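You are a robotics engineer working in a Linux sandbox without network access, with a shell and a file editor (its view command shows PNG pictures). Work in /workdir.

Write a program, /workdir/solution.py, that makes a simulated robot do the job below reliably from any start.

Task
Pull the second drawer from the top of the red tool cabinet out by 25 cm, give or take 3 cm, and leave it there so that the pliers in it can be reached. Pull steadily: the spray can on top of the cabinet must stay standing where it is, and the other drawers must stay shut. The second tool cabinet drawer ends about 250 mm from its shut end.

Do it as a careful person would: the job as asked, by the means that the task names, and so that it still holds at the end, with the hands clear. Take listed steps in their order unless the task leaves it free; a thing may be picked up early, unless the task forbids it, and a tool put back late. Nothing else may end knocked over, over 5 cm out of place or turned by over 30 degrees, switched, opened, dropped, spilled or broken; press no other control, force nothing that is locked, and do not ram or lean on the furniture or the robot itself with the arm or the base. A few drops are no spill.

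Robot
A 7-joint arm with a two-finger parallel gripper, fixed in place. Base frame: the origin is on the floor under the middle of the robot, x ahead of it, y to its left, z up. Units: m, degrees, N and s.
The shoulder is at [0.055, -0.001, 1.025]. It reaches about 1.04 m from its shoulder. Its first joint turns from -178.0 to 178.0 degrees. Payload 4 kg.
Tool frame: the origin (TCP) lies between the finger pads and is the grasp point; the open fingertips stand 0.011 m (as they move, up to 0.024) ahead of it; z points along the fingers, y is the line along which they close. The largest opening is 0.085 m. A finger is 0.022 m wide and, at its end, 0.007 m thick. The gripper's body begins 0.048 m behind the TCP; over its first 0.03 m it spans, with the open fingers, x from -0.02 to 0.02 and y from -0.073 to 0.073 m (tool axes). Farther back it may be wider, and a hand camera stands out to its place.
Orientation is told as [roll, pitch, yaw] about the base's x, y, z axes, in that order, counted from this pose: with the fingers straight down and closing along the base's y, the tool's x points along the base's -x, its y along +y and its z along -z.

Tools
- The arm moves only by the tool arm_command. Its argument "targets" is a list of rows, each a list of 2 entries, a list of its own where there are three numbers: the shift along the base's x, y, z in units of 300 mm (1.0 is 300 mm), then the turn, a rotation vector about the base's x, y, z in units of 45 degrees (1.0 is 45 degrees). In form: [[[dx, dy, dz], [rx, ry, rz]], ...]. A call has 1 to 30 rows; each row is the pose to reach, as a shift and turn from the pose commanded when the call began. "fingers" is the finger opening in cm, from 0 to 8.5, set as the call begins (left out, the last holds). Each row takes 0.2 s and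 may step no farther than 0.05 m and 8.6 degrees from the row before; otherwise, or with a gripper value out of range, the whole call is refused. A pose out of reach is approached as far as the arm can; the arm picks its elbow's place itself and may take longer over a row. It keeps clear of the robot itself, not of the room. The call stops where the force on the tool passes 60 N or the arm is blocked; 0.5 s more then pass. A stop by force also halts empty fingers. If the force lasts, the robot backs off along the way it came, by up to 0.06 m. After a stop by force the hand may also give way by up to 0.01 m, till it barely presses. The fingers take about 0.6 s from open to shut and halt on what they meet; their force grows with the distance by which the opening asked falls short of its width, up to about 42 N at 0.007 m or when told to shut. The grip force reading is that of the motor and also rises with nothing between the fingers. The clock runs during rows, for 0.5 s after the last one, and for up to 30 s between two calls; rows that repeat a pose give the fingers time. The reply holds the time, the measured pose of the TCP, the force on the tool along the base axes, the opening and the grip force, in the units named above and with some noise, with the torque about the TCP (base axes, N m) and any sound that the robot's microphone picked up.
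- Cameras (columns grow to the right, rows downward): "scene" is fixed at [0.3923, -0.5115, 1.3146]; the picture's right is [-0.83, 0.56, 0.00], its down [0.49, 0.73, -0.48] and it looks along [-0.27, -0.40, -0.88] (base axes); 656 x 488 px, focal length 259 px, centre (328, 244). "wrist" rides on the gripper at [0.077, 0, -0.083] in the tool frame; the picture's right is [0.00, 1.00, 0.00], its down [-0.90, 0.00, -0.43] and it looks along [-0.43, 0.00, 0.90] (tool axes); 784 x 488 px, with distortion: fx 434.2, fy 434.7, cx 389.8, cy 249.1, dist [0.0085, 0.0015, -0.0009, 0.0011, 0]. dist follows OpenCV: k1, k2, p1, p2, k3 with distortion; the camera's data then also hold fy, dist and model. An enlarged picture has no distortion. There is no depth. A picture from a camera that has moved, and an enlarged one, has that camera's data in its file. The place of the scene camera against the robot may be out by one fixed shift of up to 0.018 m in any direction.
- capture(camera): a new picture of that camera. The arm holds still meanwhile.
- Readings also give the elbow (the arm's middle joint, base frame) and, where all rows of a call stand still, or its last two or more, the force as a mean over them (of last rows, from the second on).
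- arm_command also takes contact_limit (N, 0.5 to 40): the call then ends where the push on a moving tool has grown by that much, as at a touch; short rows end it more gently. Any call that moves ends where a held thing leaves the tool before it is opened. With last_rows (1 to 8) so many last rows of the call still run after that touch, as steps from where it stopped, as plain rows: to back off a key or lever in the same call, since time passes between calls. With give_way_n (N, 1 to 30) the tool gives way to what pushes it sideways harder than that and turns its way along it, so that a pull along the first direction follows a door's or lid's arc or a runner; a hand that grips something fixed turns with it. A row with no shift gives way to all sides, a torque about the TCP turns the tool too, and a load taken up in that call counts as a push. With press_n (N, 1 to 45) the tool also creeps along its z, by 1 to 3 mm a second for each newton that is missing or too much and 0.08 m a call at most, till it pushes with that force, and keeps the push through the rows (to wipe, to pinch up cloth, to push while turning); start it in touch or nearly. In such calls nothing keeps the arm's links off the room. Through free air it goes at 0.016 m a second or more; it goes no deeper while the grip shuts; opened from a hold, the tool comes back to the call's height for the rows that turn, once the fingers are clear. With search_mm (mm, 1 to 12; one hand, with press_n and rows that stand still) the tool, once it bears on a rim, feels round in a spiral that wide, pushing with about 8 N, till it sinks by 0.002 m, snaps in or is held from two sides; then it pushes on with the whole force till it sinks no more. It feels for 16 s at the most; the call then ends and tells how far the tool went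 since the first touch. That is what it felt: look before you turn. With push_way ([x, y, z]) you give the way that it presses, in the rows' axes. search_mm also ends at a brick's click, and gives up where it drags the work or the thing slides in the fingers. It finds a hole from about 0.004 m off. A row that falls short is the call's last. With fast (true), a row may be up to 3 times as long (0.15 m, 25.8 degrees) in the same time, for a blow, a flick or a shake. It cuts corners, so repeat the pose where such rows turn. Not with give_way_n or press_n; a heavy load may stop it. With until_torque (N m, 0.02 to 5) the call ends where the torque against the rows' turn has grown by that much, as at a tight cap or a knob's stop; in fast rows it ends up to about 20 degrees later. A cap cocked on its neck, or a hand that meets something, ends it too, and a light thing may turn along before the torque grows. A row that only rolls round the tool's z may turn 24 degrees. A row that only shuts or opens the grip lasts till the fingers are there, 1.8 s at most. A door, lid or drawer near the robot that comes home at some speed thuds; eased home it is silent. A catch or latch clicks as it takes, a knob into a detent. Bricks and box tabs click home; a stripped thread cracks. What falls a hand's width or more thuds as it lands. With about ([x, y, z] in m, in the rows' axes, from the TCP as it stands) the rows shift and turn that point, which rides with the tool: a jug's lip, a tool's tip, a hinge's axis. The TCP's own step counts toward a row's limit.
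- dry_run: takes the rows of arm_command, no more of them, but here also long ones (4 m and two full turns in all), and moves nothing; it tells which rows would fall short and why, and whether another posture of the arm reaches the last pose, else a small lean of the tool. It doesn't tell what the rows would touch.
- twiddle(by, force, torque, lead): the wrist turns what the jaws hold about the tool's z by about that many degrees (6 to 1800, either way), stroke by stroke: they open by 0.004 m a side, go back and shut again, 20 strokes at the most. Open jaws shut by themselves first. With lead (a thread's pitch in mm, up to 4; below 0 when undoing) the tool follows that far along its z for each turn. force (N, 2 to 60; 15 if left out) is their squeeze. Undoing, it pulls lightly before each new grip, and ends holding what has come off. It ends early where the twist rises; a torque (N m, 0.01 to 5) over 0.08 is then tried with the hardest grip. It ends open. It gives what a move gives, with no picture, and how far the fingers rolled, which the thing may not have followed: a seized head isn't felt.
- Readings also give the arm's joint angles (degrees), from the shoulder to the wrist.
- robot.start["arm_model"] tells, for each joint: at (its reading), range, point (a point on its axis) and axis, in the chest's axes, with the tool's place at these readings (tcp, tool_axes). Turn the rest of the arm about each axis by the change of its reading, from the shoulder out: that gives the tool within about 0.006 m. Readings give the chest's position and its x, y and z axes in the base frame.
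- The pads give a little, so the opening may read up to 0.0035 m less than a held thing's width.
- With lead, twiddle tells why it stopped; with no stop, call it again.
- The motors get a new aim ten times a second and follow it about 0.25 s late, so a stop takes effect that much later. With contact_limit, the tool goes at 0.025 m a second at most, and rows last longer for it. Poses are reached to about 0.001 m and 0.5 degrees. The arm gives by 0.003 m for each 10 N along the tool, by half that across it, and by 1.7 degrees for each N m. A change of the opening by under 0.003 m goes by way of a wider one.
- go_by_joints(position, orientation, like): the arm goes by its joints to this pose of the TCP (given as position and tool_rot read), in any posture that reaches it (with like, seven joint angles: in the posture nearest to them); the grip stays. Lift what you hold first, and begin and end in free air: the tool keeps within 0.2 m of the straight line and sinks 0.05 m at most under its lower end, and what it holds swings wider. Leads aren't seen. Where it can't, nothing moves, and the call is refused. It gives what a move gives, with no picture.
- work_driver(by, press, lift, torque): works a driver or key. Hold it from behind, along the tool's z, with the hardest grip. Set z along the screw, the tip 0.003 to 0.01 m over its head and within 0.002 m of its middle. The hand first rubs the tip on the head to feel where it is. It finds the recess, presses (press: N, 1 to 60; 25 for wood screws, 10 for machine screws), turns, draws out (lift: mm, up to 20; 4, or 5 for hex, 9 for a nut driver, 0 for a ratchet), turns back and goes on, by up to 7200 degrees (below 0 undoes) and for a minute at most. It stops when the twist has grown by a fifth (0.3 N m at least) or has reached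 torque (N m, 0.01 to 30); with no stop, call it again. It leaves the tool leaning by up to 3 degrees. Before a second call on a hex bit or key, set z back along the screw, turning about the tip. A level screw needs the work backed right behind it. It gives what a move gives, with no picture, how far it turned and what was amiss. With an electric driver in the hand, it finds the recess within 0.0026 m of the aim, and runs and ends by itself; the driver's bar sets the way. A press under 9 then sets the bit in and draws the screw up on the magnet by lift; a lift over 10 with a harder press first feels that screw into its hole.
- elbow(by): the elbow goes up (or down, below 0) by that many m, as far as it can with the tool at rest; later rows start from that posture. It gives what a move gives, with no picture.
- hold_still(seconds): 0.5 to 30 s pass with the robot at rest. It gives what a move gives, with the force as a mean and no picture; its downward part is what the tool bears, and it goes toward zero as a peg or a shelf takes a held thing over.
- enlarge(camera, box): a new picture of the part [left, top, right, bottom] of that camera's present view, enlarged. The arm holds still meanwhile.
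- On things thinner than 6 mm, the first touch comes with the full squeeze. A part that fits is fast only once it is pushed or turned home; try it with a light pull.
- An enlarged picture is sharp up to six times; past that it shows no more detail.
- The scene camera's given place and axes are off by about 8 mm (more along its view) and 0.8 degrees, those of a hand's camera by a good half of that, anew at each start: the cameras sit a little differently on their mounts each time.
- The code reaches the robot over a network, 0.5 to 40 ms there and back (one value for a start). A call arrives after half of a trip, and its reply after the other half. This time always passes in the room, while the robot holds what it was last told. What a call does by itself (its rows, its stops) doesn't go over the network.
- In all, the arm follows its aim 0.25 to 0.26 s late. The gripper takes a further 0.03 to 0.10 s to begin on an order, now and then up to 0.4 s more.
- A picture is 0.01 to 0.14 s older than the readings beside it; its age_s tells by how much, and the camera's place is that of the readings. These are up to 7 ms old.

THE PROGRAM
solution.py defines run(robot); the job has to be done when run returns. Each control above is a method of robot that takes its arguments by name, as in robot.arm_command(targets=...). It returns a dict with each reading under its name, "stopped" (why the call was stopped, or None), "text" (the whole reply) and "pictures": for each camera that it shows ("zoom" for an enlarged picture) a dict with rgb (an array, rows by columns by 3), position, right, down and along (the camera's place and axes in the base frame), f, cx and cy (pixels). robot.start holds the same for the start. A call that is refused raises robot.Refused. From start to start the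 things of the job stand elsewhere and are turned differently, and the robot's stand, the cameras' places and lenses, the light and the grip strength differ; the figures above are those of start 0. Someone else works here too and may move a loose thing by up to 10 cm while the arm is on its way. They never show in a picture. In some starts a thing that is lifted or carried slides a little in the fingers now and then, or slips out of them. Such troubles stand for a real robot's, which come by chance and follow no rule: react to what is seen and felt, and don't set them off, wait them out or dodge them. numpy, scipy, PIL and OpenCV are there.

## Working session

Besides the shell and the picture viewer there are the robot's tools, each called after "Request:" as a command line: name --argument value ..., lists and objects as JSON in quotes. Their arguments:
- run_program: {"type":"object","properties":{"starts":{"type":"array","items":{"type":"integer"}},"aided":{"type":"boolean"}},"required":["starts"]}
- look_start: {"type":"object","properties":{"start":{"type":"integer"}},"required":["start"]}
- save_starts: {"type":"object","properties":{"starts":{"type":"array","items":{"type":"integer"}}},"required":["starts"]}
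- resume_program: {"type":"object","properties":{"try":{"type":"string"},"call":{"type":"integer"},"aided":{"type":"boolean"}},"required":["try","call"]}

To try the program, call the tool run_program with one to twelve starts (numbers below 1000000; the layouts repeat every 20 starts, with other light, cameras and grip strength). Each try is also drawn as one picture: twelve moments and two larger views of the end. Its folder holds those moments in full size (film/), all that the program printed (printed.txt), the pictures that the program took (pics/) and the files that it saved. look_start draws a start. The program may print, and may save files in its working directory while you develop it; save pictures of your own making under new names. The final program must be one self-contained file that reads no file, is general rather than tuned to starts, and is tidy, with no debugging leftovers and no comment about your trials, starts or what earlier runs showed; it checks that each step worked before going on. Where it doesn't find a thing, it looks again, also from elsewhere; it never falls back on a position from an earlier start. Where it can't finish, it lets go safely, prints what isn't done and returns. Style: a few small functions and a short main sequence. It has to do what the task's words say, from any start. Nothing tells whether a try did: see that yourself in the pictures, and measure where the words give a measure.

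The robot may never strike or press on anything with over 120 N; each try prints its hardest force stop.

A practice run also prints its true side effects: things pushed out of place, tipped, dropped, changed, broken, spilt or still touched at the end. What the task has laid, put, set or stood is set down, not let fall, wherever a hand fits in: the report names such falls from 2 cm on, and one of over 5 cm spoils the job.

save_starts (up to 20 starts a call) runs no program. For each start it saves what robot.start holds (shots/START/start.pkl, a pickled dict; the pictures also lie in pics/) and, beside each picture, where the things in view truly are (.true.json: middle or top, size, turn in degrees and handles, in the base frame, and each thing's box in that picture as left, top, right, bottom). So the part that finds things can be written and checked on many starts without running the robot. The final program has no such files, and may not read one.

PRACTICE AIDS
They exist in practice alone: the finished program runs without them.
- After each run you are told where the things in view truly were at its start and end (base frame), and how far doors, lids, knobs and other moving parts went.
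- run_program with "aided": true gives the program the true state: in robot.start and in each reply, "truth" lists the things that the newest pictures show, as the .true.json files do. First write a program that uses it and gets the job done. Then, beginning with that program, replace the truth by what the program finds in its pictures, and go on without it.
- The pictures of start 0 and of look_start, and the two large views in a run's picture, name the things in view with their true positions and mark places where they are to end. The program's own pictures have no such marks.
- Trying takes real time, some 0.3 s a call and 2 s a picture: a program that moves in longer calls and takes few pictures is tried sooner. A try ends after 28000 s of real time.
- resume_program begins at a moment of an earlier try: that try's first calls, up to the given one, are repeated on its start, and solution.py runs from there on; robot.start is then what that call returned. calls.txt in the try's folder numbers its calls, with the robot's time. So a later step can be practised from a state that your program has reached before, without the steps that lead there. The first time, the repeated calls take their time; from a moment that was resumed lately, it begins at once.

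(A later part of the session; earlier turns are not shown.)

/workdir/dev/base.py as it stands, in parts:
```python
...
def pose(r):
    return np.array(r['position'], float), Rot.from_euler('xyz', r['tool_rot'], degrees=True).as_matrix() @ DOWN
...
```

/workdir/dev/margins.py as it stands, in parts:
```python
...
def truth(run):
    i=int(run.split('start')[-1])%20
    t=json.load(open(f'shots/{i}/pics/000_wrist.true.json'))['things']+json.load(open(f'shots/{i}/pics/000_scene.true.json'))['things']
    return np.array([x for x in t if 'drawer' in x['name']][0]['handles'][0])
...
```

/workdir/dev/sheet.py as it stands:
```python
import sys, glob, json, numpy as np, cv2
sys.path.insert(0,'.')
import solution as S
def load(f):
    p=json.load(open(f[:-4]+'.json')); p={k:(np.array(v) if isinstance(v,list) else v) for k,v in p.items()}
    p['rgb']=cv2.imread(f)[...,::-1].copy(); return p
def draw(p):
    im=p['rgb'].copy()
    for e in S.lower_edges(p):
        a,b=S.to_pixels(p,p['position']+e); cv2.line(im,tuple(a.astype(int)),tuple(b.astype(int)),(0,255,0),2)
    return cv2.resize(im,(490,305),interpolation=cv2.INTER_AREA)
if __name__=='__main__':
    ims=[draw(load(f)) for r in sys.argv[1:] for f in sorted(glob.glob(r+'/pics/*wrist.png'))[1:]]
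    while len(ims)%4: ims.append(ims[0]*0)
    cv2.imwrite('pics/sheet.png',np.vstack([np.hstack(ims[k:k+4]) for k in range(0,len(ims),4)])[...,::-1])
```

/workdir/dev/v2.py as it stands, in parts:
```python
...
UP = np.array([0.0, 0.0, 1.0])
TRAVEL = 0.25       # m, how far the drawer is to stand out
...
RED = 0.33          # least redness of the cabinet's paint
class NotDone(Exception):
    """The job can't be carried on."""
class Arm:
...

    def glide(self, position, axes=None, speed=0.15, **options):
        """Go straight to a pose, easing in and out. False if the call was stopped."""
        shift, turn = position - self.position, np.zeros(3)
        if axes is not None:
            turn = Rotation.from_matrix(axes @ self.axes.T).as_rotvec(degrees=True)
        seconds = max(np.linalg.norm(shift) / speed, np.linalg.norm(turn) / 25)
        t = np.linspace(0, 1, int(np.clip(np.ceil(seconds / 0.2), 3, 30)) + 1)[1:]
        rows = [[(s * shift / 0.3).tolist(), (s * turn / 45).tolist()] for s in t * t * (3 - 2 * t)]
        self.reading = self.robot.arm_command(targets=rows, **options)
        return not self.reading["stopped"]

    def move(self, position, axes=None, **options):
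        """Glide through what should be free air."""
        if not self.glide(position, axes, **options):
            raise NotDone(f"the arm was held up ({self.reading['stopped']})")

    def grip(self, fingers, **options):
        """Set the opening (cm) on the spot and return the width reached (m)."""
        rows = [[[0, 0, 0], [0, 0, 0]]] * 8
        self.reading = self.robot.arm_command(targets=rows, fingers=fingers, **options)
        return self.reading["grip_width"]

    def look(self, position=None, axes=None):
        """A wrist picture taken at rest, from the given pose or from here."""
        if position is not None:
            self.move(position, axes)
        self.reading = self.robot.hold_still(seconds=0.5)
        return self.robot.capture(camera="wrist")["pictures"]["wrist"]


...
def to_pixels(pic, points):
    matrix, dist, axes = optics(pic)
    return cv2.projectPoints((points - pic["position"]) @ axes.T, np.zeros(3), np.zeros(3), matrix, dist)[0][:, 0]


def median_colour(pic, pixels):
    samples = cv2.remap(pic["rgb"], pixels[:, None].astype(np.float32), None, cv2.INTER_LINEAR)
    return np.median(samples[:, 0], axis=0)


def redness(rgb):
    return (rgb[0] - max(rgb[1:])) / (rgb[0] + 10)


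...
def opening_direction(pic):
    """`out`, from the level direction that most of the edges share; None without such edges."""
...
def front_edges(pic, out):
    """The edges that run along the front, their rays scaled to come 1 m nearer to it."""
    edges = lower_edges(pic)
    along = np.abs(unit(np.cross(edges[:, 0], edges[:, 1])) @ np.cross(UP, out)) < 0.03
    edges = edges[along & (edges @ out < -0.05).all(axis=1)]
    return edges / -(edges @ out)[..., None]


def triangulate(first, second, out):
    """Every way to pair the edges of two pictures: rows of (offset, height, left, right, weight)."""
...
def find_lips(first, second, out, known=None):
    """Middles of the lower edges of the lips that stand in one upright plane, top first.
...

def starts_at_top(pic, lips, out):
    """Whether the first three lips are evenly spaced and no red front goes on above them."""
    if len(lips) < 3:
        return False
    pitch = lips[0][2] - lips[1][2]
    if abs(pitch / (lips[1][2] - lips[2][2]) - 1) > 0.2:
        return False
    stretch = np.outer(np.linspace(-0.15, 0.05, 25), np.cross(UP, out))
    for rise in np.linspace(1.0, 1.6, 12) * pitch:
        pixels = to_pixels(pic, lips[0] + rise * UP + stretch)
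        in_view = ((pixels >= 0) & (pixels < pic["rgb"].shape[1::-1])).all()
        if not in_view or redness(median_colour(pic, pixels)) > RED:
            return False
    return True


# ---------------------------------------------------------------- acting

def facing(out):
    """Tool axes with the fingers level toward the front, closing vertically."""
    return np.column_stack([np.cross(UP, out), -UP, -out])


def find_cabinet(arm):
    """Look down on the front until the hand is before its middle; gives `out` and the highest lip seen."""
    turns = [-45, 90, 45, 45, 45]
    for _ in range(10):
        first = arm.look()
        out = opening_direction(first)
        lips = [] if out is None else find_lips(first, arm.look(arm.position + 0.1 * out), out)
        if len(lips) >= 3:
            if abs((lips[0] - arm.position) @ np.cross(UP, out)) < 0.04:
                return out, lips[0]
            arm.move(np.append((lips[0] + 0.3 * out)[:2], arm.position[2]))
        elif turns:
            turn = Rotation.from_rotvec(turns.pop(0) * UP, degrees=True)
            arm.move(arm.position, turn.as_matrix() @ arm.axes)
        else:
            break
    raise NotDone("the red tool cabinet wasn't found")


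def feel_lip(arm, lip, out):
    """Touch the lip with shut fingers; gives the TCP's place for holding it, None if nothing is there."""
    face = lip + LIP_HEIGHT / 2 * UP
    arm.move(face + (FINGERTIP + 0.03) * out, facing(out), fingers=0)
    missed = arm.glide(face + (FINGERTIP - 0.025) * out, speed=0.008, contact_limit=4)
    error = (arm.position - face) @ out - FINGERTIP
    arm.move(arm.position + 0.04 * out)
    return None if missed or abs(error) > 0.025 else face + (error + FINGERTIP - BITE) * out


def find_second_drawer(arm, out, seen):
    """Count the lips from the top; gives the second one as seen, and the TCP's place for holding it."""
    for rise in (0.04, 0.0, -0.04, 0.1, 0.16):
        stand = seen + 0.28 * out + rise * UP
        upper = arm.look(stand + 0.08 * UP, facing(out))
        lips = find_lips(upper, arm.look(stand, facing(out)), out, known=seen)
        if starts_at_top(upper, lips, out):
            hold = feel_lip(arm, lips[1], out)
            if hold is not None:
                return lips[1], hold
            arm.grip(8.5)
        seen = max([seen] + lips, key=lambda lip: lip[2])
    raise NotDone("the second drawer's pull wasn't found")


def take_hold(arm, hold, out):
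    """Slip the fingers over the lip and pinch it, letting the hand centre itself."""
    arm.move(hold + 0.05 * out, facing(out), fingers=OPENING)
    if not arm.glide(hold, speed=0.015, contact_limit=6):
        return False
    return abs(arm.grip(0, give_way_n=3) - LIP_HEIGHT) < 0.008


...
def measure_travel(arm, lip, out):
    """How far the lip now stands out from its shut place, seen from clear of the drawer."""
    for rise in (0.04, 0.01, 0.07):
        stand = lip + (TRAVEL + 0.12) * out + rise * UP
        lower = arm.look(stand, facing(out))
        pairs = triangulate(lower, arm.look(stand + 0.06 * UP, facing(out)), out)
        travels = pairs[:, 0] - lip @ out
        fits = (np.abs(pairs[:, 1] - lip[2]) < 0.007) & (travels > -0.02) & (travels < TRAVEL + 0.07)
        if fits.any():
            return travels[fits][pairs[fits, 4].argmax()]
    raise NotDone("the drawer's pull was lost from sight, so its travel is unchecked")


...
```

```bash
cd /workdir && cp dev/v2.py dev/v3.py && python3 - <<'E'
import re
p='dev/v3.py'; s=open(p).read()
def rep(a,b):
    global s
    assert s.count(a)==1,a
    s=s.replace(a,b)

rep('''    def glide(self, position, axes=None, speed=0.15, **options):
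        """Go straight to a pose, easing in and out. False if the call was stopped."""
        shift, turn = position - self.position, np.zeros(3)
        if axes is not None:
            turn = Rotation.from_matrix(axes @ self.axes.T).as_rotvec(degrees=True)
        seconds''','''    def way_to(self, position, axes):
        """The shift (m) and turn (degrees) that are left to a pose."""
        return position - self.position, Rotation.from_matrix(axes @ self.axes.T).as_rotvec(degrees=True)

    def glide(self, position, axes=None, speed=0.15, **options):
        """Go straight to a pose, easing in and out. False if the call was stopped."""
        shift, turn = self.way_to(position, self.axes if axes is None else axes)
        seconds''')
rep('''    def move(self, position, axes=None, **options):
        """Glide through what should be free air."""
        if not self.glide(position, axes, **options):
            raise NotDone(f"the arm was held up ({self.reading['stopped']})")
''','''    def move(self, position, axes, **options):
        """Glide through what should be free air, and make sure of having arrived."""
        if not self.glide(position, axes, **options):
            raise NotDone(f"the arm was held up ({self.reading['stopped']})")
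        shift, turn = self.way_to(position, axes)
        if np.linalg.norm(shift) > 0.01 or np.linalg.norm(turn) > 4:
            raise NotDone("a pose was out of the arm's reach")
''')
rep('''    def look(self, position=None, axes=None):
        """A wrist picture taken at rest, from the given pose or from here."""
        if position is not None:
            self.move(position, axes)
''','''    def look(self, position, axes):
        """A wrist picture taken at rest in the given pose."""
        self.move(position, axes)
''')
a=s.index('def find_cabinet'); b=s.index('def feel_lip')
s=s[:a]+'''def look_twice(arm, place, out):
    """Two pictures of the front, the second from lower down. The camera looks aslant, so stand aside."""
    place = place + 0.05 * np.cross(UP, out)
    return arm.look(place + 0.07 * UP, facing(out)), arm.look(place, facing(out))


def find_cabinet(arm):
    """Look down on the front until the hand is before its middle; gives `out` and the highest lip seen."""
    place, axes = arm.position, arm.axes
    for _ in range(10):
        first = arm.look(place, axes)
        out = opening_direction(first)
        if out is None:
            axes = Rotation.from_rotvec(45 * UP, degrees=True).as_matrix() @ axes
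            continue
        side = np.cross(UP, out)
        lips = find_lips(first, arm.look(place + 0.07 * (out - UP), axes), out)
        if len(lips) < 3:
            place = place + 0.15 * np.sign((front_edges(first, out) @ side).sum()) * side
        elif abs((lips[0] - place) @ side) > 0.04:
            place = np.append((lips[0] + 0.3 * out)[:2], place[2])
        else:
            # Square to the front, the hand can tilt without its wrist swinging in on the shoulder.
            arm.move(arm.position, np.column_stack([side, out, -UP]))
            return out, lips[0]
    raise NotDone("the red tool cabinet wasn't found")


'''+s[b:]
rep("    arm.move(arm.position + 0.04 * out)\n","    arm.move(arm.position + 0.04 * out, facing(out))\n")
a=s.index('def find_second_drawer'); b=s.index('def take_hold')
s=s[:a]+'''def find_second_drawer(arm, out, seen):
    """Count the lips from the top; gives the second one as seen, and the TCP's place for holding it."""
    for rise in (-0.02, 0.04, -0.06, 0.1, 0.18):
        upper, lower = look_twice(arm, seen + 0.28 * out + rise * UP, out)
        lip = second_from_top(upper, find_lips(upper, lower, out, known=seen), out)
        if lip is not None:
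            hold = feel_lip(arm, lip, out)
            if hold is not None:
                return lip, hold
            arm.grip(8.5)
    raise NotDone("the second drawer's pull wasn't found")


'''+s[b:]
a=s.index('def starts_at_top'); b=s.index('# ---------------------------------------------------------------- acting')
s=s[:a]+'''def nothing_above(pic, lip, pitch, out):
    """Whether the place where a drawer over this lip would be is in view and free of red."""
    stretch = np.outer(np.linspace(-0.12, 0.08, 25), np.cross(UP, out))
    for rise in np.linspace(1.0, 1.6, 12) * pitch:
        pixels = to_pixels(pic, lip + rise * UP + stretch)
        in_view = ((pixels >= 0) & (pixels < pic["rgb"].shape[1::-1])).all()
        if not in_view or redness(median_colour(pic, pixels)) > RED:
            return False
    return True


def second_from_top(pic, lips, out):
    """The middle one of three evenly spaced lips with no drawer above them; None without such."""
    for top, second, third in zip(lips, lips[1:], lips[2:]):
        pitch = top[2] - second[2]
        if abs(pitch / (second[2] - third[2]) - 1) < 0.15 and nothing_above(pic, top, pitch, out):
            return second
    return None


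'''+s[b:]
rep('''        stand = lip + (TRAVEL + 0.12) * out + rise * UP
        lower = arm.look(stand, facing(out))
        pairs = triangulate(lower, arm.look(stand + 0.06 * UP, facing(out)), out)
''','''        pairs = triangulate(*look_twice(arm, lip + (TRAVEL + 0.12) * out + rise * UP, out), out)
''')
open(p,'w').write(s)
E
cat > dev/logwrap.py <<'E'


_run = run
class Logged:
    def __init__(s, robot):
        s.r, s.Refused, s.start = robot, robot.Refused, robot.start
        s.J = [robot.start['joint angles']]
        s.lines = [f"start {robot.start['position']} {robot.start['joint angles']}"]
    def __getattr__(s, name): return getattr(s.r, name)
    def show(s, tag, r):
        s.J.append(r['joint angles'])
        s.lines.append(f"  {tag} {np.round(r['position'], 3)} {r['tool_rot']} {r['joint angles']} " + str([l[:230] for l in r['text'].split('\n') if 'reach' in l or 'stop' in l or 'short' in l] or ''))
        return r
    def arm_command(s, targets, **k): return s.show(len(targets), s.r.arm_command(targets=targets, **k))
def run(robot):
    L = Logged(robot)
    _run(L)
    open('log.txt', 'w').write('\n'.join(L.lines))
    print('min', np.min(L.J, axis=0).round().tolist(), 'max', np.max(L.J, axis=0).round().tolist(), 'moves', len(L.J) - 1)
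E
cat dev/v3.py dev/logwrap.py > solution.py; python3 -c "import solution"; sed -n '/def look_twice/,/^def take_hold/p' dev/v3.py
```

```text
def look_twice(arm, place, out):
    """Two pictures of the front, the second from lower down. The camera looks aslant, so stand aside."""
    place = place + 0.05 * np.cross(UP, out)
    return arm.look(place + 0.07 * UP, facing(out)), arm.look(place, facing(out))


def find_cabinet(arm):
    """Look down on the front until the hand is before its middle; gives `out` and the highest lip seen."""
    place, axes = arm.position, arm.axes
    for _ in range(10):
        first = arm.look(place, axes)
        out = opening_direction(first)
        if out is None:
            axes = Rotation.from_rotvec(45 * UP, degrees=True).as_matrix() @ axes
            continue
        side = np.cross(UP, out)
        lips = find_lips(first, arm.look(place + 0.07 * (out - UP), axes), out)
        if len(lips) < 3:
            place = place + 0.15 * np.sign((front_edges(first, out) @ side).sum()) * side
        elif abs((lips[0] - place) @ side) > 0.04:
            place = np.append((lips[0] + 0.3 * out)[:2], place[2])
        else:
            # Square to the front, the hand can tilt without its wrist swinging in on the shoulder.
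            arm.move(arm.position, np.column_stack([side, out, -UP]))
            return out, lips[0]
    raise NotDone("the red tool cabinet wasn't found")


def feel_lip(arm, lip, out):
    """Touch the lip with shut fingers; gives the TCP's place for holding it, None if nothing is there."""
    face = lip + LIP_HEIGHT / 2 * UP
    arm.move(face + (FINGERTIP + 0.03) * out, facing(out), fingers=0)
    missed = arm.glide(face + (FINGERTIP - 0.025) * out, speed=0.008, contact_limit=4)
    error = (arm.position - face) @ out - FINGERTIP
    arm.move(arm.position + 0.04 * out, facing(out))
    return None if missed or abs(error) > 0.025 else face + (error + FINGERTIP - BITE) * out


def find_second_drawer(arm, out, seen):
    """Count the lips from the top; gives the second one as seen, and the TCP's place for holding it."""
    for rise in (-0.02, 0.04, -0.06, 0.1, 0.18):
        upper, lower = look_twice(arm, seen + 0.28 * out + rise * UP, out)
        lip = second_from_top(upper, find_lips(upper, lower, out, known=seen), out)
        if lip is not None:
            hold = feel_lip(arm, lip, out)
            if hold is not None:
                return lip, hold
            arm.grip(8.5)
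    raise NotDone("the second drawer's pull wasn't found")


def take_hold(arm, hold, out):
```

Request:
run_program --starts '[57915,1004,8,1007,16,1046,1032,1014,1035,1055,1067,9412]' --aided true

```text
start 57915: the program ran to its end; ended at 66 s after 46 calls; force stops 0; side effects: none; picture: runs/015_start57915/film.png
truly, at the start (base frame, m): second tool cabinet drawer middle [0.404, -0.758, 0.779], slid to 0.0 (shut 0.0, open 0.375); spray can middle [0.205, -0.982, 1.049], turned -17.0 degrees
truly, at the end (base frame, m): second tool cabinet drawer middle [0.229, -0.583, 0.779], slid to 0.2466 (shut 0.0, open 0.375); spray can middle [0.205, -0.982, 1.049], turned -17.0 degrees; pliers middle [0.277, -0.67, 0.766], turned -102.0 degrees
truly, parts that move: second tool cabinet drawer slides from 0 (shut) to 375 (open) mm: 0 at the start, 0 to 246.6 on the way, 246.6 at the end; top tool cabinet drawer slides from 0 (shut) to 375 (open) mm: 0 at the start, 0 to 0 on the way, 0 at the end; third tool cabinet drawer slides from 0 (shut) to 375 (open) mm: 0 at the start, 0 to 0 on the way, 0 at the end; fourth tool cabinet drawer slides from 0 (shut) to 375 (open) mm: 0 at the start, 0 to 0 on the way, 0 at the end; fifth tool cabinet drawer slides from 0 (shut) to 375 (open) mm: 0 at the start, 0 to 0 on the way, 0 at the end
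Done: the second drawer stands 247 mm out.
min [-141.0, 7.0, -23.0, 75.0, -124.0, 65.0, -138.0] max [-1.0, 80.0, 53.0, 122.0, -6.0, 94.0, 109.0] moves 22

start 1004: the program ran to its end; ended at 70 s after 46 calls; force stops 0; side effects: none; picture: runs/015_start1004/film.png
truly, at the start (base frame, m): second tool cabinet drawer middle [0.368, -0.864, 0.779], slid to 0.0 (shut 0.0, open 0.375); spray can middle [0.145, -1.051, 1.049], turned -144.0 degrees; right steel cupboard door middle [0.846, -0.227, 0.92], turned to 0.0 degrees (shut 0.0, open 105.0)
truly, at the end (base frame, m): second tool cabinet drawer middle [0.194, -0.689, 0.779], slid to 0.2468 (shut 0.0, open 0.375); spray can middle [0.145, -1.051, 1.049], turned -144.0 degrees; pliers middle [0.241, -0.776, 0.766], turned -102.0 degrees
truly, parts that move: second tool cabinet drawer slides from 0 (shut) to 375 (open) mm: 0 at the start, 0 to 246.8 on the way, 246.8 at the end; right steel cupboard door turns from 0 (shut) to 105 (open) degrees: 0 at the start, 0 to 0 on the way, 0 at the end; third tool cabinet drawer slides from 0 (shut) to 375 (open) mm: 0 at the start, 0 to 0 on the way, 0 at the end; top tool cabinet drawer slides from 0 (shut) to 375 (open) mm: 0 at the start, 0 to 0 on the way, 0 at the end; fourth tool cabinet drawer slides from 0 (shut) to 375 (open) mm: 0 at the start, 0 to 0 on the way, 0 at the end; fifth tool cabinet drawer slides from 0 (shut) to 375 (open) mm: 0 at the start, 0 to 0 on the way, 0 at the end
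Done: the second drawer stands 249 mm out.
min [-152.0, 22.0, -39.0, 64.0, -107.0, 48.0, -135.0] max [-12.0, 96.0, 37.0, 105.0, -12.0, 86.0, 92.0] moves 22

start 8: the program ran to its end; ended at 60 s after 62 calls; force stops 0; side effects: none; picture: runs/015_start8/film.png
truly, at the start (base frame, m): second tool cabinet drawer middle [0.369, -0.864, 0.779], slid to 0.0 (shut 0.0, open 0.375); spray can middle [0.128, -0.986, 1.049], turned -31.0 degrees; right steel cupboard door middle [0.846, -0.227, 0.92], turned to 0.0 degrees (shut 0.0, open 105.0)
truly, at the end (base frame, m): second tool cabinet drawer middle [0.369, -0.864, 0.779], slid to 0.0 (shut 0.0, open 0.375); spray can middle [0.128, -0.986, 1.049], turned -31.0 degrees
truly, parts that move: second tool cabinet drawer slides from 0 (shut) to 375 (open) mm: 0 at the start, 0 to 0 on the way, 0 at the end; right steel cupboard door turns from 0 (shut) to 105 (open) degrees: 0 at the start, 0 to 0 on the way, 0 at the end; top tool cabinet drawer slides from 0 (shut) to 375 (open) mm: 0 at the start, 0 to 0 on the way, 0 at the end
Not done: the red tool cabinet wasn't found.
min [-59.0, 23.0, 21.0, 57.0, -15.0, 63.0, -133.0] max [-23.0, 39.0, 25.0, 94.0, -10.0, 87.0, -95.0] moves 22

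start 1007: the program ran to its end; ended at 63 s after 40 calls; force stops 0; side effects: none; picture: runs/015_start1007/film.png
truly, at the start (base frame, m): second tool cabinet drawer middle [0.404, -0.828, 0.779], slid to 0.0 (shut 0.0, open 0.375); spray can middle [0.337, -0.988, 1.049], turned 89.0 degrees
truly, at the end (base frame, m): second tool cabinet drawer middle [0.229, -0.653, 0.779], slid to 0.2471 (shut 0.0, open 0.375); spray can middle [0.337, -0.988, 1.049], turned 89.0 degrees; pliers middle [0.276, -0.741, 0.766], turned -102.0 degrees
truly, parts that move: second tool cabinet drawer slides from 0 (shut) to 375 (open) mm: 0 at the start, 0 to 247.1 on the way, 247.1 at the end; top tool cabinet drawer slides from 0 (shut) to 375 (open) mm: 0 at the start, 0 to 0 on the way, 0 at the end; third tool cabinet drawer slides from 0 (shut) to 375 (open) mm: 0 at the start, 0 to 0 on the way, 0 at the end; fourth tool cabinet drawer slides from 0 (shut) to 375 (open) mm: 0 at the start, 0 to 0 on the way, 0 at the end; fifth tool cabinet drawer slides from 0 (shut) to 375 (open) mm: 0 at the start, 0 to 0 on the way, 0 at the end
Done: the second drawer stands 250 mm out.
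min [-142.0, 6.0, -28.0, 63.0, -120.0, 60.0, -145.0] max [-8.0, 82.0, 46.0, 114.0, -2.0, 94.0, 101.0] moves 20

start 16: the program ran to its end; ended at 63 s after 40 calls; force stops 0; side effects: none; picture: runs/015_start16/film.png
truly, at the start (base frame, m): second tool cabinet drawer middle [0.439, -0.793, 0.779], slid to 0.0 (shut 0.0, open 0.375); spray can middle [0.262, -0.933, 1.049], turned -7.0 degrees
truly, at the end (base frame, m): second tool cabinet drawer middle [0.264, -0.618, 0.779], slid to 0.2474 (shut 0.0, open 0.375); spray can middle [0.262, -0.933, 1.049], turned -7.0 degrees; pliers middle [0.311, -0.705, 0.766], turned -102.0 degrees
truly, parts that move: second tool cabinet drawer slides from 0 (shut) to 375 (open) mm: 0 at the start, 0 to 247.4 on the way, 247.4 at the end; top tool cabinet drawer slides from 0 (shut) to 375 (open) mm: 0 at the start, 0 to 0 on the way, 0 at the end; third tool cabinet drawer slides from 0 (shut) to 375 (open) mm: 0 at the start, 0 to 0 on the way, 0 at the end; fourth tool cabinet drawer slides from 0 (shut) to 375 (open) mm: 0 at the start, 0 to 0 on the way, 0 at the end; fifth tool cabinet drawer slides from 0 (shut) to 375 (open) mm: 0 at the start, 0 to 0 on the way, 0 at the end
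Done: the second drawer stands 251 mm out.
min [-134.0, 8.0, -24.0, 74.0, -128.0, 65.0, -151.0] max [2.0, 81.0, 49.0, 122.0, -4.0, 92.0, 109.0] moves 20

start 1046: the program ran to its end; ended at 63 s after 40 calls; force stops 0; side effects: none; picture: runs/015_start1046/film.png
truly, at the start (base frame, m): second tool cabinet drawer middle [0.439, -0.793, 0.779], slid to 0.0 (shut 0.0, open 0.375); spray can middle [0.286, -0.965, 1.049], turned 141.0 degrees
truly, at the end (base frame, m): second tool cabinet drawer middle [0.264, -0.617, 0.779], slid to 0.2484 (shut 0.0, open 0.375); spray can middle [0.286, -0.965, 1.049], turned 141.0 degrees; pliers middle [0.311, -0.704, 0.766], turned -102.0 degrees
truly, parts that move: second tool cabinet drawer slides from 0 (shut) to 375 (open) mm: 0 at the start, 0 to 248.4 on the way, 248.4 at the end; top tool cabinet drawer slides from 0 (shut) to 375 (open) mm: 0 at the start, 0 to 0 on the way, 0 at the end; third tool cabinet drawer slides from 0 (shut) to 375 (open) mm: 0 at the start, 0 to 0 on the way, 0 at the end; fourth tool cabinet drawer slides from 0 (shut) to 375 (open) mm: 0 at the start, 0 to 0 on the way, 0 at the end; fifth tool cabinet drawer slides from 0 (shut) to 375 (open) mm: 0 at the start, 0 to 0 on the way, 0 at the end
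Done: the second drawer stands 247 mm out.
min [-138.0, 8.0, -27.0, 73.0, -129.0, 62.0, -138.0] max [-8.0, 81.0, 46.0, 125.0, -7.0, 92.0, 114.0] moves 20

start 1032: the program ran to its end; ended at 63 s after 40 calls; force stops 0; side effects: none; picture: runs/015_start1032/film.png
truly, at the start (base frame, m): second tool cabinet drawer middle [0.368, -0.793, 0.779], slid to 0.0 (shut 0.0, open 0.375); spray can middle [0.15, -0.968, 1.049], turned -154.0 degrees
truly, at the end (base frame, m): second tool cabinet drawer middle [0.193, -0.618, 0.779], slid to 0.2478 (shut 0.0, open 0.375); spray can middle [0.15, -0.968, 1.049], turned -154.0 degrees; pliers middle [0.24, -0.705, 0.766], turned -102.0 degrees
truly, parts that move: second tool cabinet drawer slides from 0 (shut) to 375 (open) mm: 0 at the start, 0 to 247.8 on the way, 247.8 at the end; top tool cabinet drawer slides from 0 (shut) to 375 (open) mm: 0 at the start, 0 to 0 on the way, 0 at the end; third tool cabinet drawer slides from 0 (shut) to 375 (open) mm: 0 at the start, 0 to 0 on the way, 0 at the end; fourth tool cabinet drawer slides from 0 (shut) to 375 (open) mm: 0 at the start, 0 to 0 on the way, 0 at the end; fifth tool cabinet drawer slides from 0 (shut) to 375 (open) mm: 0 at the start, 0 to 0 on the way, 0 at the end
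Done: the second drawer stands 247 mm out.
min [-148.0, 3.0, -29.0, 71.0, -118.0, 62.0, -130.0] max [-49.0, 82.0, 23.0, 115.0, -0.0, 89.0, 102.0] moves 20

start 1014: the program ran to its end; ended at 55 s after 34 calls; force stops 0; side effects: none; picture: runs/015_start1014/film.png
truly, at the start (base frame, m): second tool cabinet drawer middle [0.404, -0.828, 0.779], slid to 0.0 (shut 0.0, open 0.375); spray can middle [0.147, -0.957, 1.049], turned 66.0 degrees
truly, at the end (base frame, m): second tool cabinet drawer middle [0.229, -0.653, 0.779], slid to 0.2475 (shut 0.0, open 0.375); spray can middle [0.147, -0.957, 1.049], turned 66.0 degrees; pliers middle [0.276, -0.74, 0.766], turned -102.0 degrees
truly, parts that move: second tool cabinet drawer slides from 0 (shut) to 375 (open) mm: 0 at the start, 0 to 247.5 on the way, 247.5 at the end; top tool cabinet drawer slides from 0 (shut) to 375 (open) mm: 0 at the start, 0 to 0 on the way, 0 at the end; third tool cabinet drawer slides from 0 (shut) to 375 (open) mm: 0 at the start, 0 to 0 on the way, 0 at the end; fourth tool cabinet drawer slides from 0 (shut) to 375 (open) mm: 0 at the start, 0 to 0 on the way, 0 at the end; fifth tool cabinet drawer slides from 0 (shut) to 375 (open) mm: 0 at the start, 0 to 0 on the way, 0 at the end
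Done: the second drawer stands 247 mm out.
min [-154.0, -0.0, -45.0, 69.0, -115.0, 47.0, -107.0] max [-71.0, 89.0, 10.0, 114.0, 0.0, 88.0, 108.0] moves 18

start 1035: the program ran to its end; ended at 61 s after 40 calls; force stops 0; side effects: none; picture: runs/015_start1035/film.png
truly, at the start (base frame, m): second tool cabinet drawer middle [0.404, -0.758, 0.779], slid to 0.0 (shut 0.0, open 0.375); spray can middle [0.205, -0.982, 1.049], turned -17.0 degrees
truly, at the end (base frame, m): second tool cabinet drawer middle [0.229, -0.583, 0.779], slid to 0.2472 (shut 0.0, open 0.375); spray can middle [0.205, -0.982, 1.049], turned -17.0 degrees; pliers middle [0.276, -0.67, 0.766], turned -102.0 degrees
truly, parts that move: second tool cabinet drawer slides from 0 (shut) to 375 (open) mm: 0 at the start, 0 to 247.2 on the way, 247.2 at the end; top tool cabinet drawer slides from 0 (shut) to 375 (open) mm: 0 at the start, 0 to 0 on the way, 0 at the end; third tool cabinet drawer slides from 0 (shut) to 375 (open) mm: 0 at the start, 0 to 0 on the way, 0 at the end; fourth tool cabinet drawer slides from 0 (shut) to 375 (open) mm: 0 at the start, 0 to 0 on the way, 0 at the end; fifth tool cabinet drawer slides from 0 (shut) to 375 (open) mm: 0 at the start, 0 to 0 on the way, 0 at the end
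Done: the second drawer stands 247 mm out.
min [-148.0, 6.0, -32.0, 81.0, -124.0, 64.0, -124.0] max [-55.0, 83.0, 16.0, 124.0, -0.0, 87.0, 113.0] moves 20

start 1055: the program ran to its end; ended at 57 s after 34 calls; force stops 0; side effects: none; picture: runs/015_start1055/film.png
truly, at the start (base frame, m): second tool cabinet drawer middle [0.404, -0.758, 0.779], slid to 0.0 (shut 0.0, open 0.375); spray can middle [0.205, -0.982, 1.049], turned -17.0 degrees
truly, at the end (base frame, m): second tool cabinet drawer middle [0.229, -0.583, 0.779], slid to 0.2473 (shut 0.0, open 0.375); spray can middle [0.205, -0.982, 1.049], turned -17.0 degrees; pliers middle [0.276, -0.67, 0.766], turned -102.0 degrees
truly, parts that move: second tool cabinet drawer slides from 0 (shut) to 375 (open) mm: 0 at the start, 0 to 247.3 on the way, 247.3 at the end; top tool cabinet drawer slides from 0 (shut) to 375 (open) mm: 0 at the start, 0 to 0 on the way, 0 at the end; third tool cabinet drawer slides from 0 (shut) to 375 (open) mm: 0 at the start, 0 to 0 on the way, 0 at the end; fourth tool cabinet drawer slides from 0 (shut) to 375 (open) mm: 0 at the start, 0 to 0 on the way, 0 at the end; fifth tool cabinet drawer slides from 0 (shut) to 375 (open) mm: 0 at the start, 0 to 0 on the way, 0 at the end
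Done: the second drawer stands 247 mm out.
min [-143.0, 13.0, -25.0, 80.0, -126.0, 63.0, -85.0] max [-70.0, 80.0, 26.0, 124.0, -4.0, 94.0, 113.0] moves 18

start 1067: the program ran to its end; ended at 57 s after 62 calls; force stops 0; side effects: none; picture: runs/015_start1067/film.png
truly, at the start (base frame, m): second tool cabinet drawer middle [0.404, -0.828, 0.779], slid to 0.0 (shut 0.0, open 0.375); spray can middle [0.337, -0.988, 1.049], turned 89.0 degrees
truly, at the end (base frame, m): second tool cabinet drawer middle [0.404, -0.828, 0.779], slid to 0.0 (shut 0.0, open 0.375); spray can middle [0.337, -0.988, 1.049], turned 89.0 degrees
truly, parts that move: second tool cabinet drawer slides from 0 (shut) to 375 (open) mm: 0 at the start, 0 to 0 on the way, 0 at the end
Not done: the red tool cabinet wasn't found.
min [-120.0, -13.0, 8.0, 79.0, -10.0, 54.0, -75.0] max [-97.0, 29.0, 28.0, 136.0, 5.0, 76.0, -38.0] moves 22

start 9412: the program ran to its end; ended at 61 s after 40 calls; force stops 0; side effects: none; picture: runs/015_start9412/film.png
truly, at the start (base frame, m): second tool cabinet drawer middle [0.369, -0.793, 0.779], slid to 0.0 (shut 0.0, open 0.375); spray can middle [0.151, -0.968, 1.049], turned -154.0 degrees
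truly, at the end (base frame, m): second tool cabinet drawer middle [0.194, -0.618, 0.779], slid to 0.2473 (shut 0.0, open 0.375); spray can middle [0.151, -0.968, 1.049], turned -154.0 degrees; pliers middle [0.241, -0.705, 0.766], turned -102.0 degrees
truly, parts that move: second tool cabinet drawer slides from 0 (shut) to 375 (open) mm: 0 at the start, 0 to 247.3 on the way, 247.3 at the end; top tool cabinet drawer slides from 0 (shut) to 375 (open) mm: 0 at the start, 0 to 0 on the way, 0 at the end; third tool cabinet drawer slides from 0 (shut) to 375 (open) mm: 0 at the start, 0 to 0 on the way, 0 at the end; fourth tool cabinet drawer slides from 0 (shut) to 375 (open) mm: 0 at the start, 0 to 0 on the way, 0 at the end; fifth tool cabinet drawer slides from 0 (shut) to 375 (open) mm: 0 at the start, 0 to 0 on the way, 0 at the end
Done: the second drawer stands 248 mm out.
min [-158.0, 10.0, -43.0, 75.0, -113.0, 50.0, -116.0] max [-62.0, 88.0, 13.0, 116.0, -0.0, 84.0, 108.0] moves 20
```

```bash
cd /workdir && cat > dev/down.py <<'E'
import sys; sys.path.insert(0,'dev')
from margins import *
np.set_printoptions(precision=3,suppress=True,linewidth=160)
v='-v' in sys.argv
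for run in [a for a in sys.argv[1:] if a!='-v']:
    h=truth(run); pics=[load(f) for f in sorted(glob.glob(run+'/pics/*wrist.png'))[1:]]
    print(run)
    for a,b in zip(pics[::2],pics[1::2]):
        if a['along'][2]<-0.5:
            out=S.opening_direction(a); lips=S.find_lips(a,b,out)
            print(f"  cam u{(a['position']-h)@u:+.2f} s{(a['position']-h)@n:.2f} z{a['position'][2]:.2f} edges {len(S.front_edges(a,out))},{len(S.front_edges(b,out))}", f"s{(lips[0]-h)@n:+.3f} u{(lips[0]-h)@u:+.3f}" if lips else '',[round(float(l[2]),3) for l in lips])
            if v:
                P=S.triangulate(a,b,n); P[:,0]-=h@n; P[:,2:4]-=h@u; print(P[np.argsort(P[:,0])])
E
python3 dev/down.py runs/015_*; python3 dev/sheet.py runs/015_start8
```

```text
runs/015_start1004
  cam u-0.43 s0.24 z1.11 edges 3,3 s-0.004 u-0.164 [0.539, 0.311]
  cam u-0.28 s0.23 z1.11 edges 6,5 s-0.001 u-0.090 [0.818, 0.725, 0.539, 0.31]
  cam u-0.03 s0.35 z1.11 edges 8,6 s-0.001 u+0.007 [0.723, 0.63, 0.535, 0.33]
  cam u+0.06 s0.35 z1.11 edges 8,6 s-0.000 u+0.005 [0.723, 0.63, 0.535, 0.322]
runs/015_start1007
  cam u-0.37 s0.32 z1.18 edges 6,4 s+0.003 u-0.098 [0.717, 0.623, 0.53, 0.326]
  cam u-0.04 s0.36 z1.18 edges 12,7 s+0.004 u+0.004 [0.81, 0.717, 0.623, 0.53, 0.328]
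  cam u+0.06 s0.36 z1.18 edges 10,7 s+0.004 u+0.003 [0.81, 0.717, 0.623, 0.529, 0.291]
runs/015_start1014
  cam u-0.13 s0.41 z1.17 edges 6,5 s+0.001 u-0.031 [0.803, 0.71, 0.617, 0.522]
  cam u+0.02 s0.36 z1.17 edges 8,7 s-0.001 u+0.000 [0.803, 0.71, 0.615, 0.52, 0.315]
runs/015_start1032
  cam u-0.25 s0.28 z1.18 edges 4,5 s+0.004 u-0.096 [0.819, 0.724, 0.535]
  cam u-0.04 s0.36 z1.19 edges 8,7 s+0.006 u+0.003 [0.82, 0.728, 0.634, 0.538]
  cam u+0.06 s0.36 z1.18 edges 8,7 s+0.005 u+0.003 [0.819, 0.726, 0.632, 0.536]
runs/015_start1035
  cam u-0.16 s0.25 z1.16 edges 5,5 s-0.001 u-0.065 [0.902, 0.809, 0.715, 0.525]
  cam u-0.01 s0.35 z1.16 edges 7,7 s-0.002 u+0.002 [0.809, 0.716, 0.622, 0.525, 0.318]
  cam u+0.06 s0.35 z1.16 edges 7,7 s-0.002 u+0.001 [0.809, 0.717, 0.622, 0.527, 0.321]
runs/015_start1046
  cam u-0.34 s0.24 z1.14 edges 5,7 s+0.006 u-0.124 [0.812, 0.718, 0.531, 0.33, 0.304]
  cam u-0.07 s0.36 z1.14 edges 9,7 s+0.006 u+0.001 [0.812, 0.718, 0.625, 0.529, 0.309]
  cam u+0.05 s0.36 z1.14 edges 8,8 s+0.007 u-0.004 [0.812, 0.72, 0.627, 0.532, 0.317]
runs/015_start1055
  cam u+0.11 s0.37 z1.14 edges 7,7 s+0.004 u-0.004 [0.818, 0.725, 0.632, 0.537]
  cam u+0.05 s0.36 z1.14 edges 7,7 s+0.003 u-0.003 [0.817, 0.724, 0.631, 0.535]
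runs/015_start1067
  cam u+0.19 s0.63 z1.10 edges 6,3 s-0.000 u+0.007 [0.536, 0.331]
  cam u+0.04 s0.63 z1.10 edges 6,3 s-0.003 u+0.008 [0.535, 0.329]
  cam u-0.11 s0.63 z1.10 edges 4,2 s+0.001 u-0.019 [0.538, 0.334]
  cam u+0.04 s0.63 z1.10 edges 6,3 s-0.002 u+0.007 [0.535, 0.33]
  cam u-0.11 s0.63 z1.10 edges 4,2 s-0.001 u-0.020 [0.536, 0.332]
  cam u+0.04 s0.63 z1.10 edges 6,3 s-0.001 u+0.007 [0.536, 0.331]
  cam u-0.11 s0.63 z1.10 edges 4,2 s-0.006 u-0.020 [0.532, 0.326]
  cam u+0.04 s0.63 z1.10 edges 6,3 s-0.003 u+0.006 [0.535, 0.329]
  cam u-0.11 s0.63 z1.10 edges 4,2 s-0.003 u-0.018 [0.535, 0.33]
  cam u+0.04 s0.63 z1.10 edges 6,3 s-0.001 u+0.008 [0.536, 0.331]
runs/015_start16
  cam u-0.36 s0.33 z1.15 edges 6,4 s-0.003 u-0.102 [0.716, 0.623, 0.53, 0.326]
  cam u-0.05 s0.35 z1.15 edges 9,7 s-0.004 u+0.010 [0.808, 0.714, 0.621, 0.527, 0.325]
  cam u+0.07 s0.35 z1.15 edges 10,7 s-0.004 u+0.010 [0.807, 0.714, 0.62, 0.524, 0.323]
runs/015_start57915
  cam u-0.35 s0.21 z1.15 edges 3,5 s+0.002 u-0.153 [0.811, 0.53]
  cam u-0.20 s0.21 z1.15 edges 5,6 s+0.001 u-0.077 [0.903, 0.813, 0.529]
  cam u-0.02 s0.36 z1.15 edges 7,7 s+0.003 u+0.013 [0.81, 0.717, 0.624, 0.53, 0.298]
  cam u+0.07 s0.36 z1.15 edges 8,7 s+0.004 u+0.008 [0.811, 0.718, 0.625, 0.53, 0.324]
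runs/015_start8
  cam u-0.40 s0.20 z1.10 edges 2,3 s-0.003 u-0.203 [0.536]
  cam u-0.25 s0.20 z1.10 edges 3,6 s-0.002 u-0.127 [0.817, 0.534]
  cam u-0.10 s0.20 z1.10 edges 6,7 s-0.001 u-0.052 [0.816, 0.532]
  cam u-0.25 s0.20 z1.10 edges 3,6 s-0.002 u-0.127 [0.816, 0.533]
  cam u-0.10 s0.20 z1.10 edges 5,7 s-0.000 u-0.052 [0.817, 0.532]
  cam u-0.25 s0.20 z1.10 edges 3,6 s-0.002 u-0.127 [0.817, 0.534]
  cam u-0.10 s0.20 z1.10 edges 6,7 s-0.000 u-0.051 [0.817, 0.532]
  cam u-0.25 s0.20 z1.10 edges 3,6 s-0.001 u-0.128 [0.818, 0.537]
  cam u-0.10 s0.20 z1.10 edges 6,7 s+0.000 u-0.051 [0.817, 0.535]
  cam u-0.25 s0.20 z1.10 edges 3,6 s-0.002 u-0.127 [0.817, 0.533]
runs/015_start9412
  cam u-0.16 s0.26 z1.15 edges 7,7 s-0.005 u-0.043 [0.806, 0.711, 0.523, 0.319]
  cam u+0.01 s0.35 z1.15 edges 9,7 s-0.005 u-0.004 [0.807, 0.712, 0.618, 0.522]
  cam u+0.05 s0.35 z1.15 edges 8,7 s-0.004 u-0.003 [0.808, 0.713, 0.62, 0.525]
```

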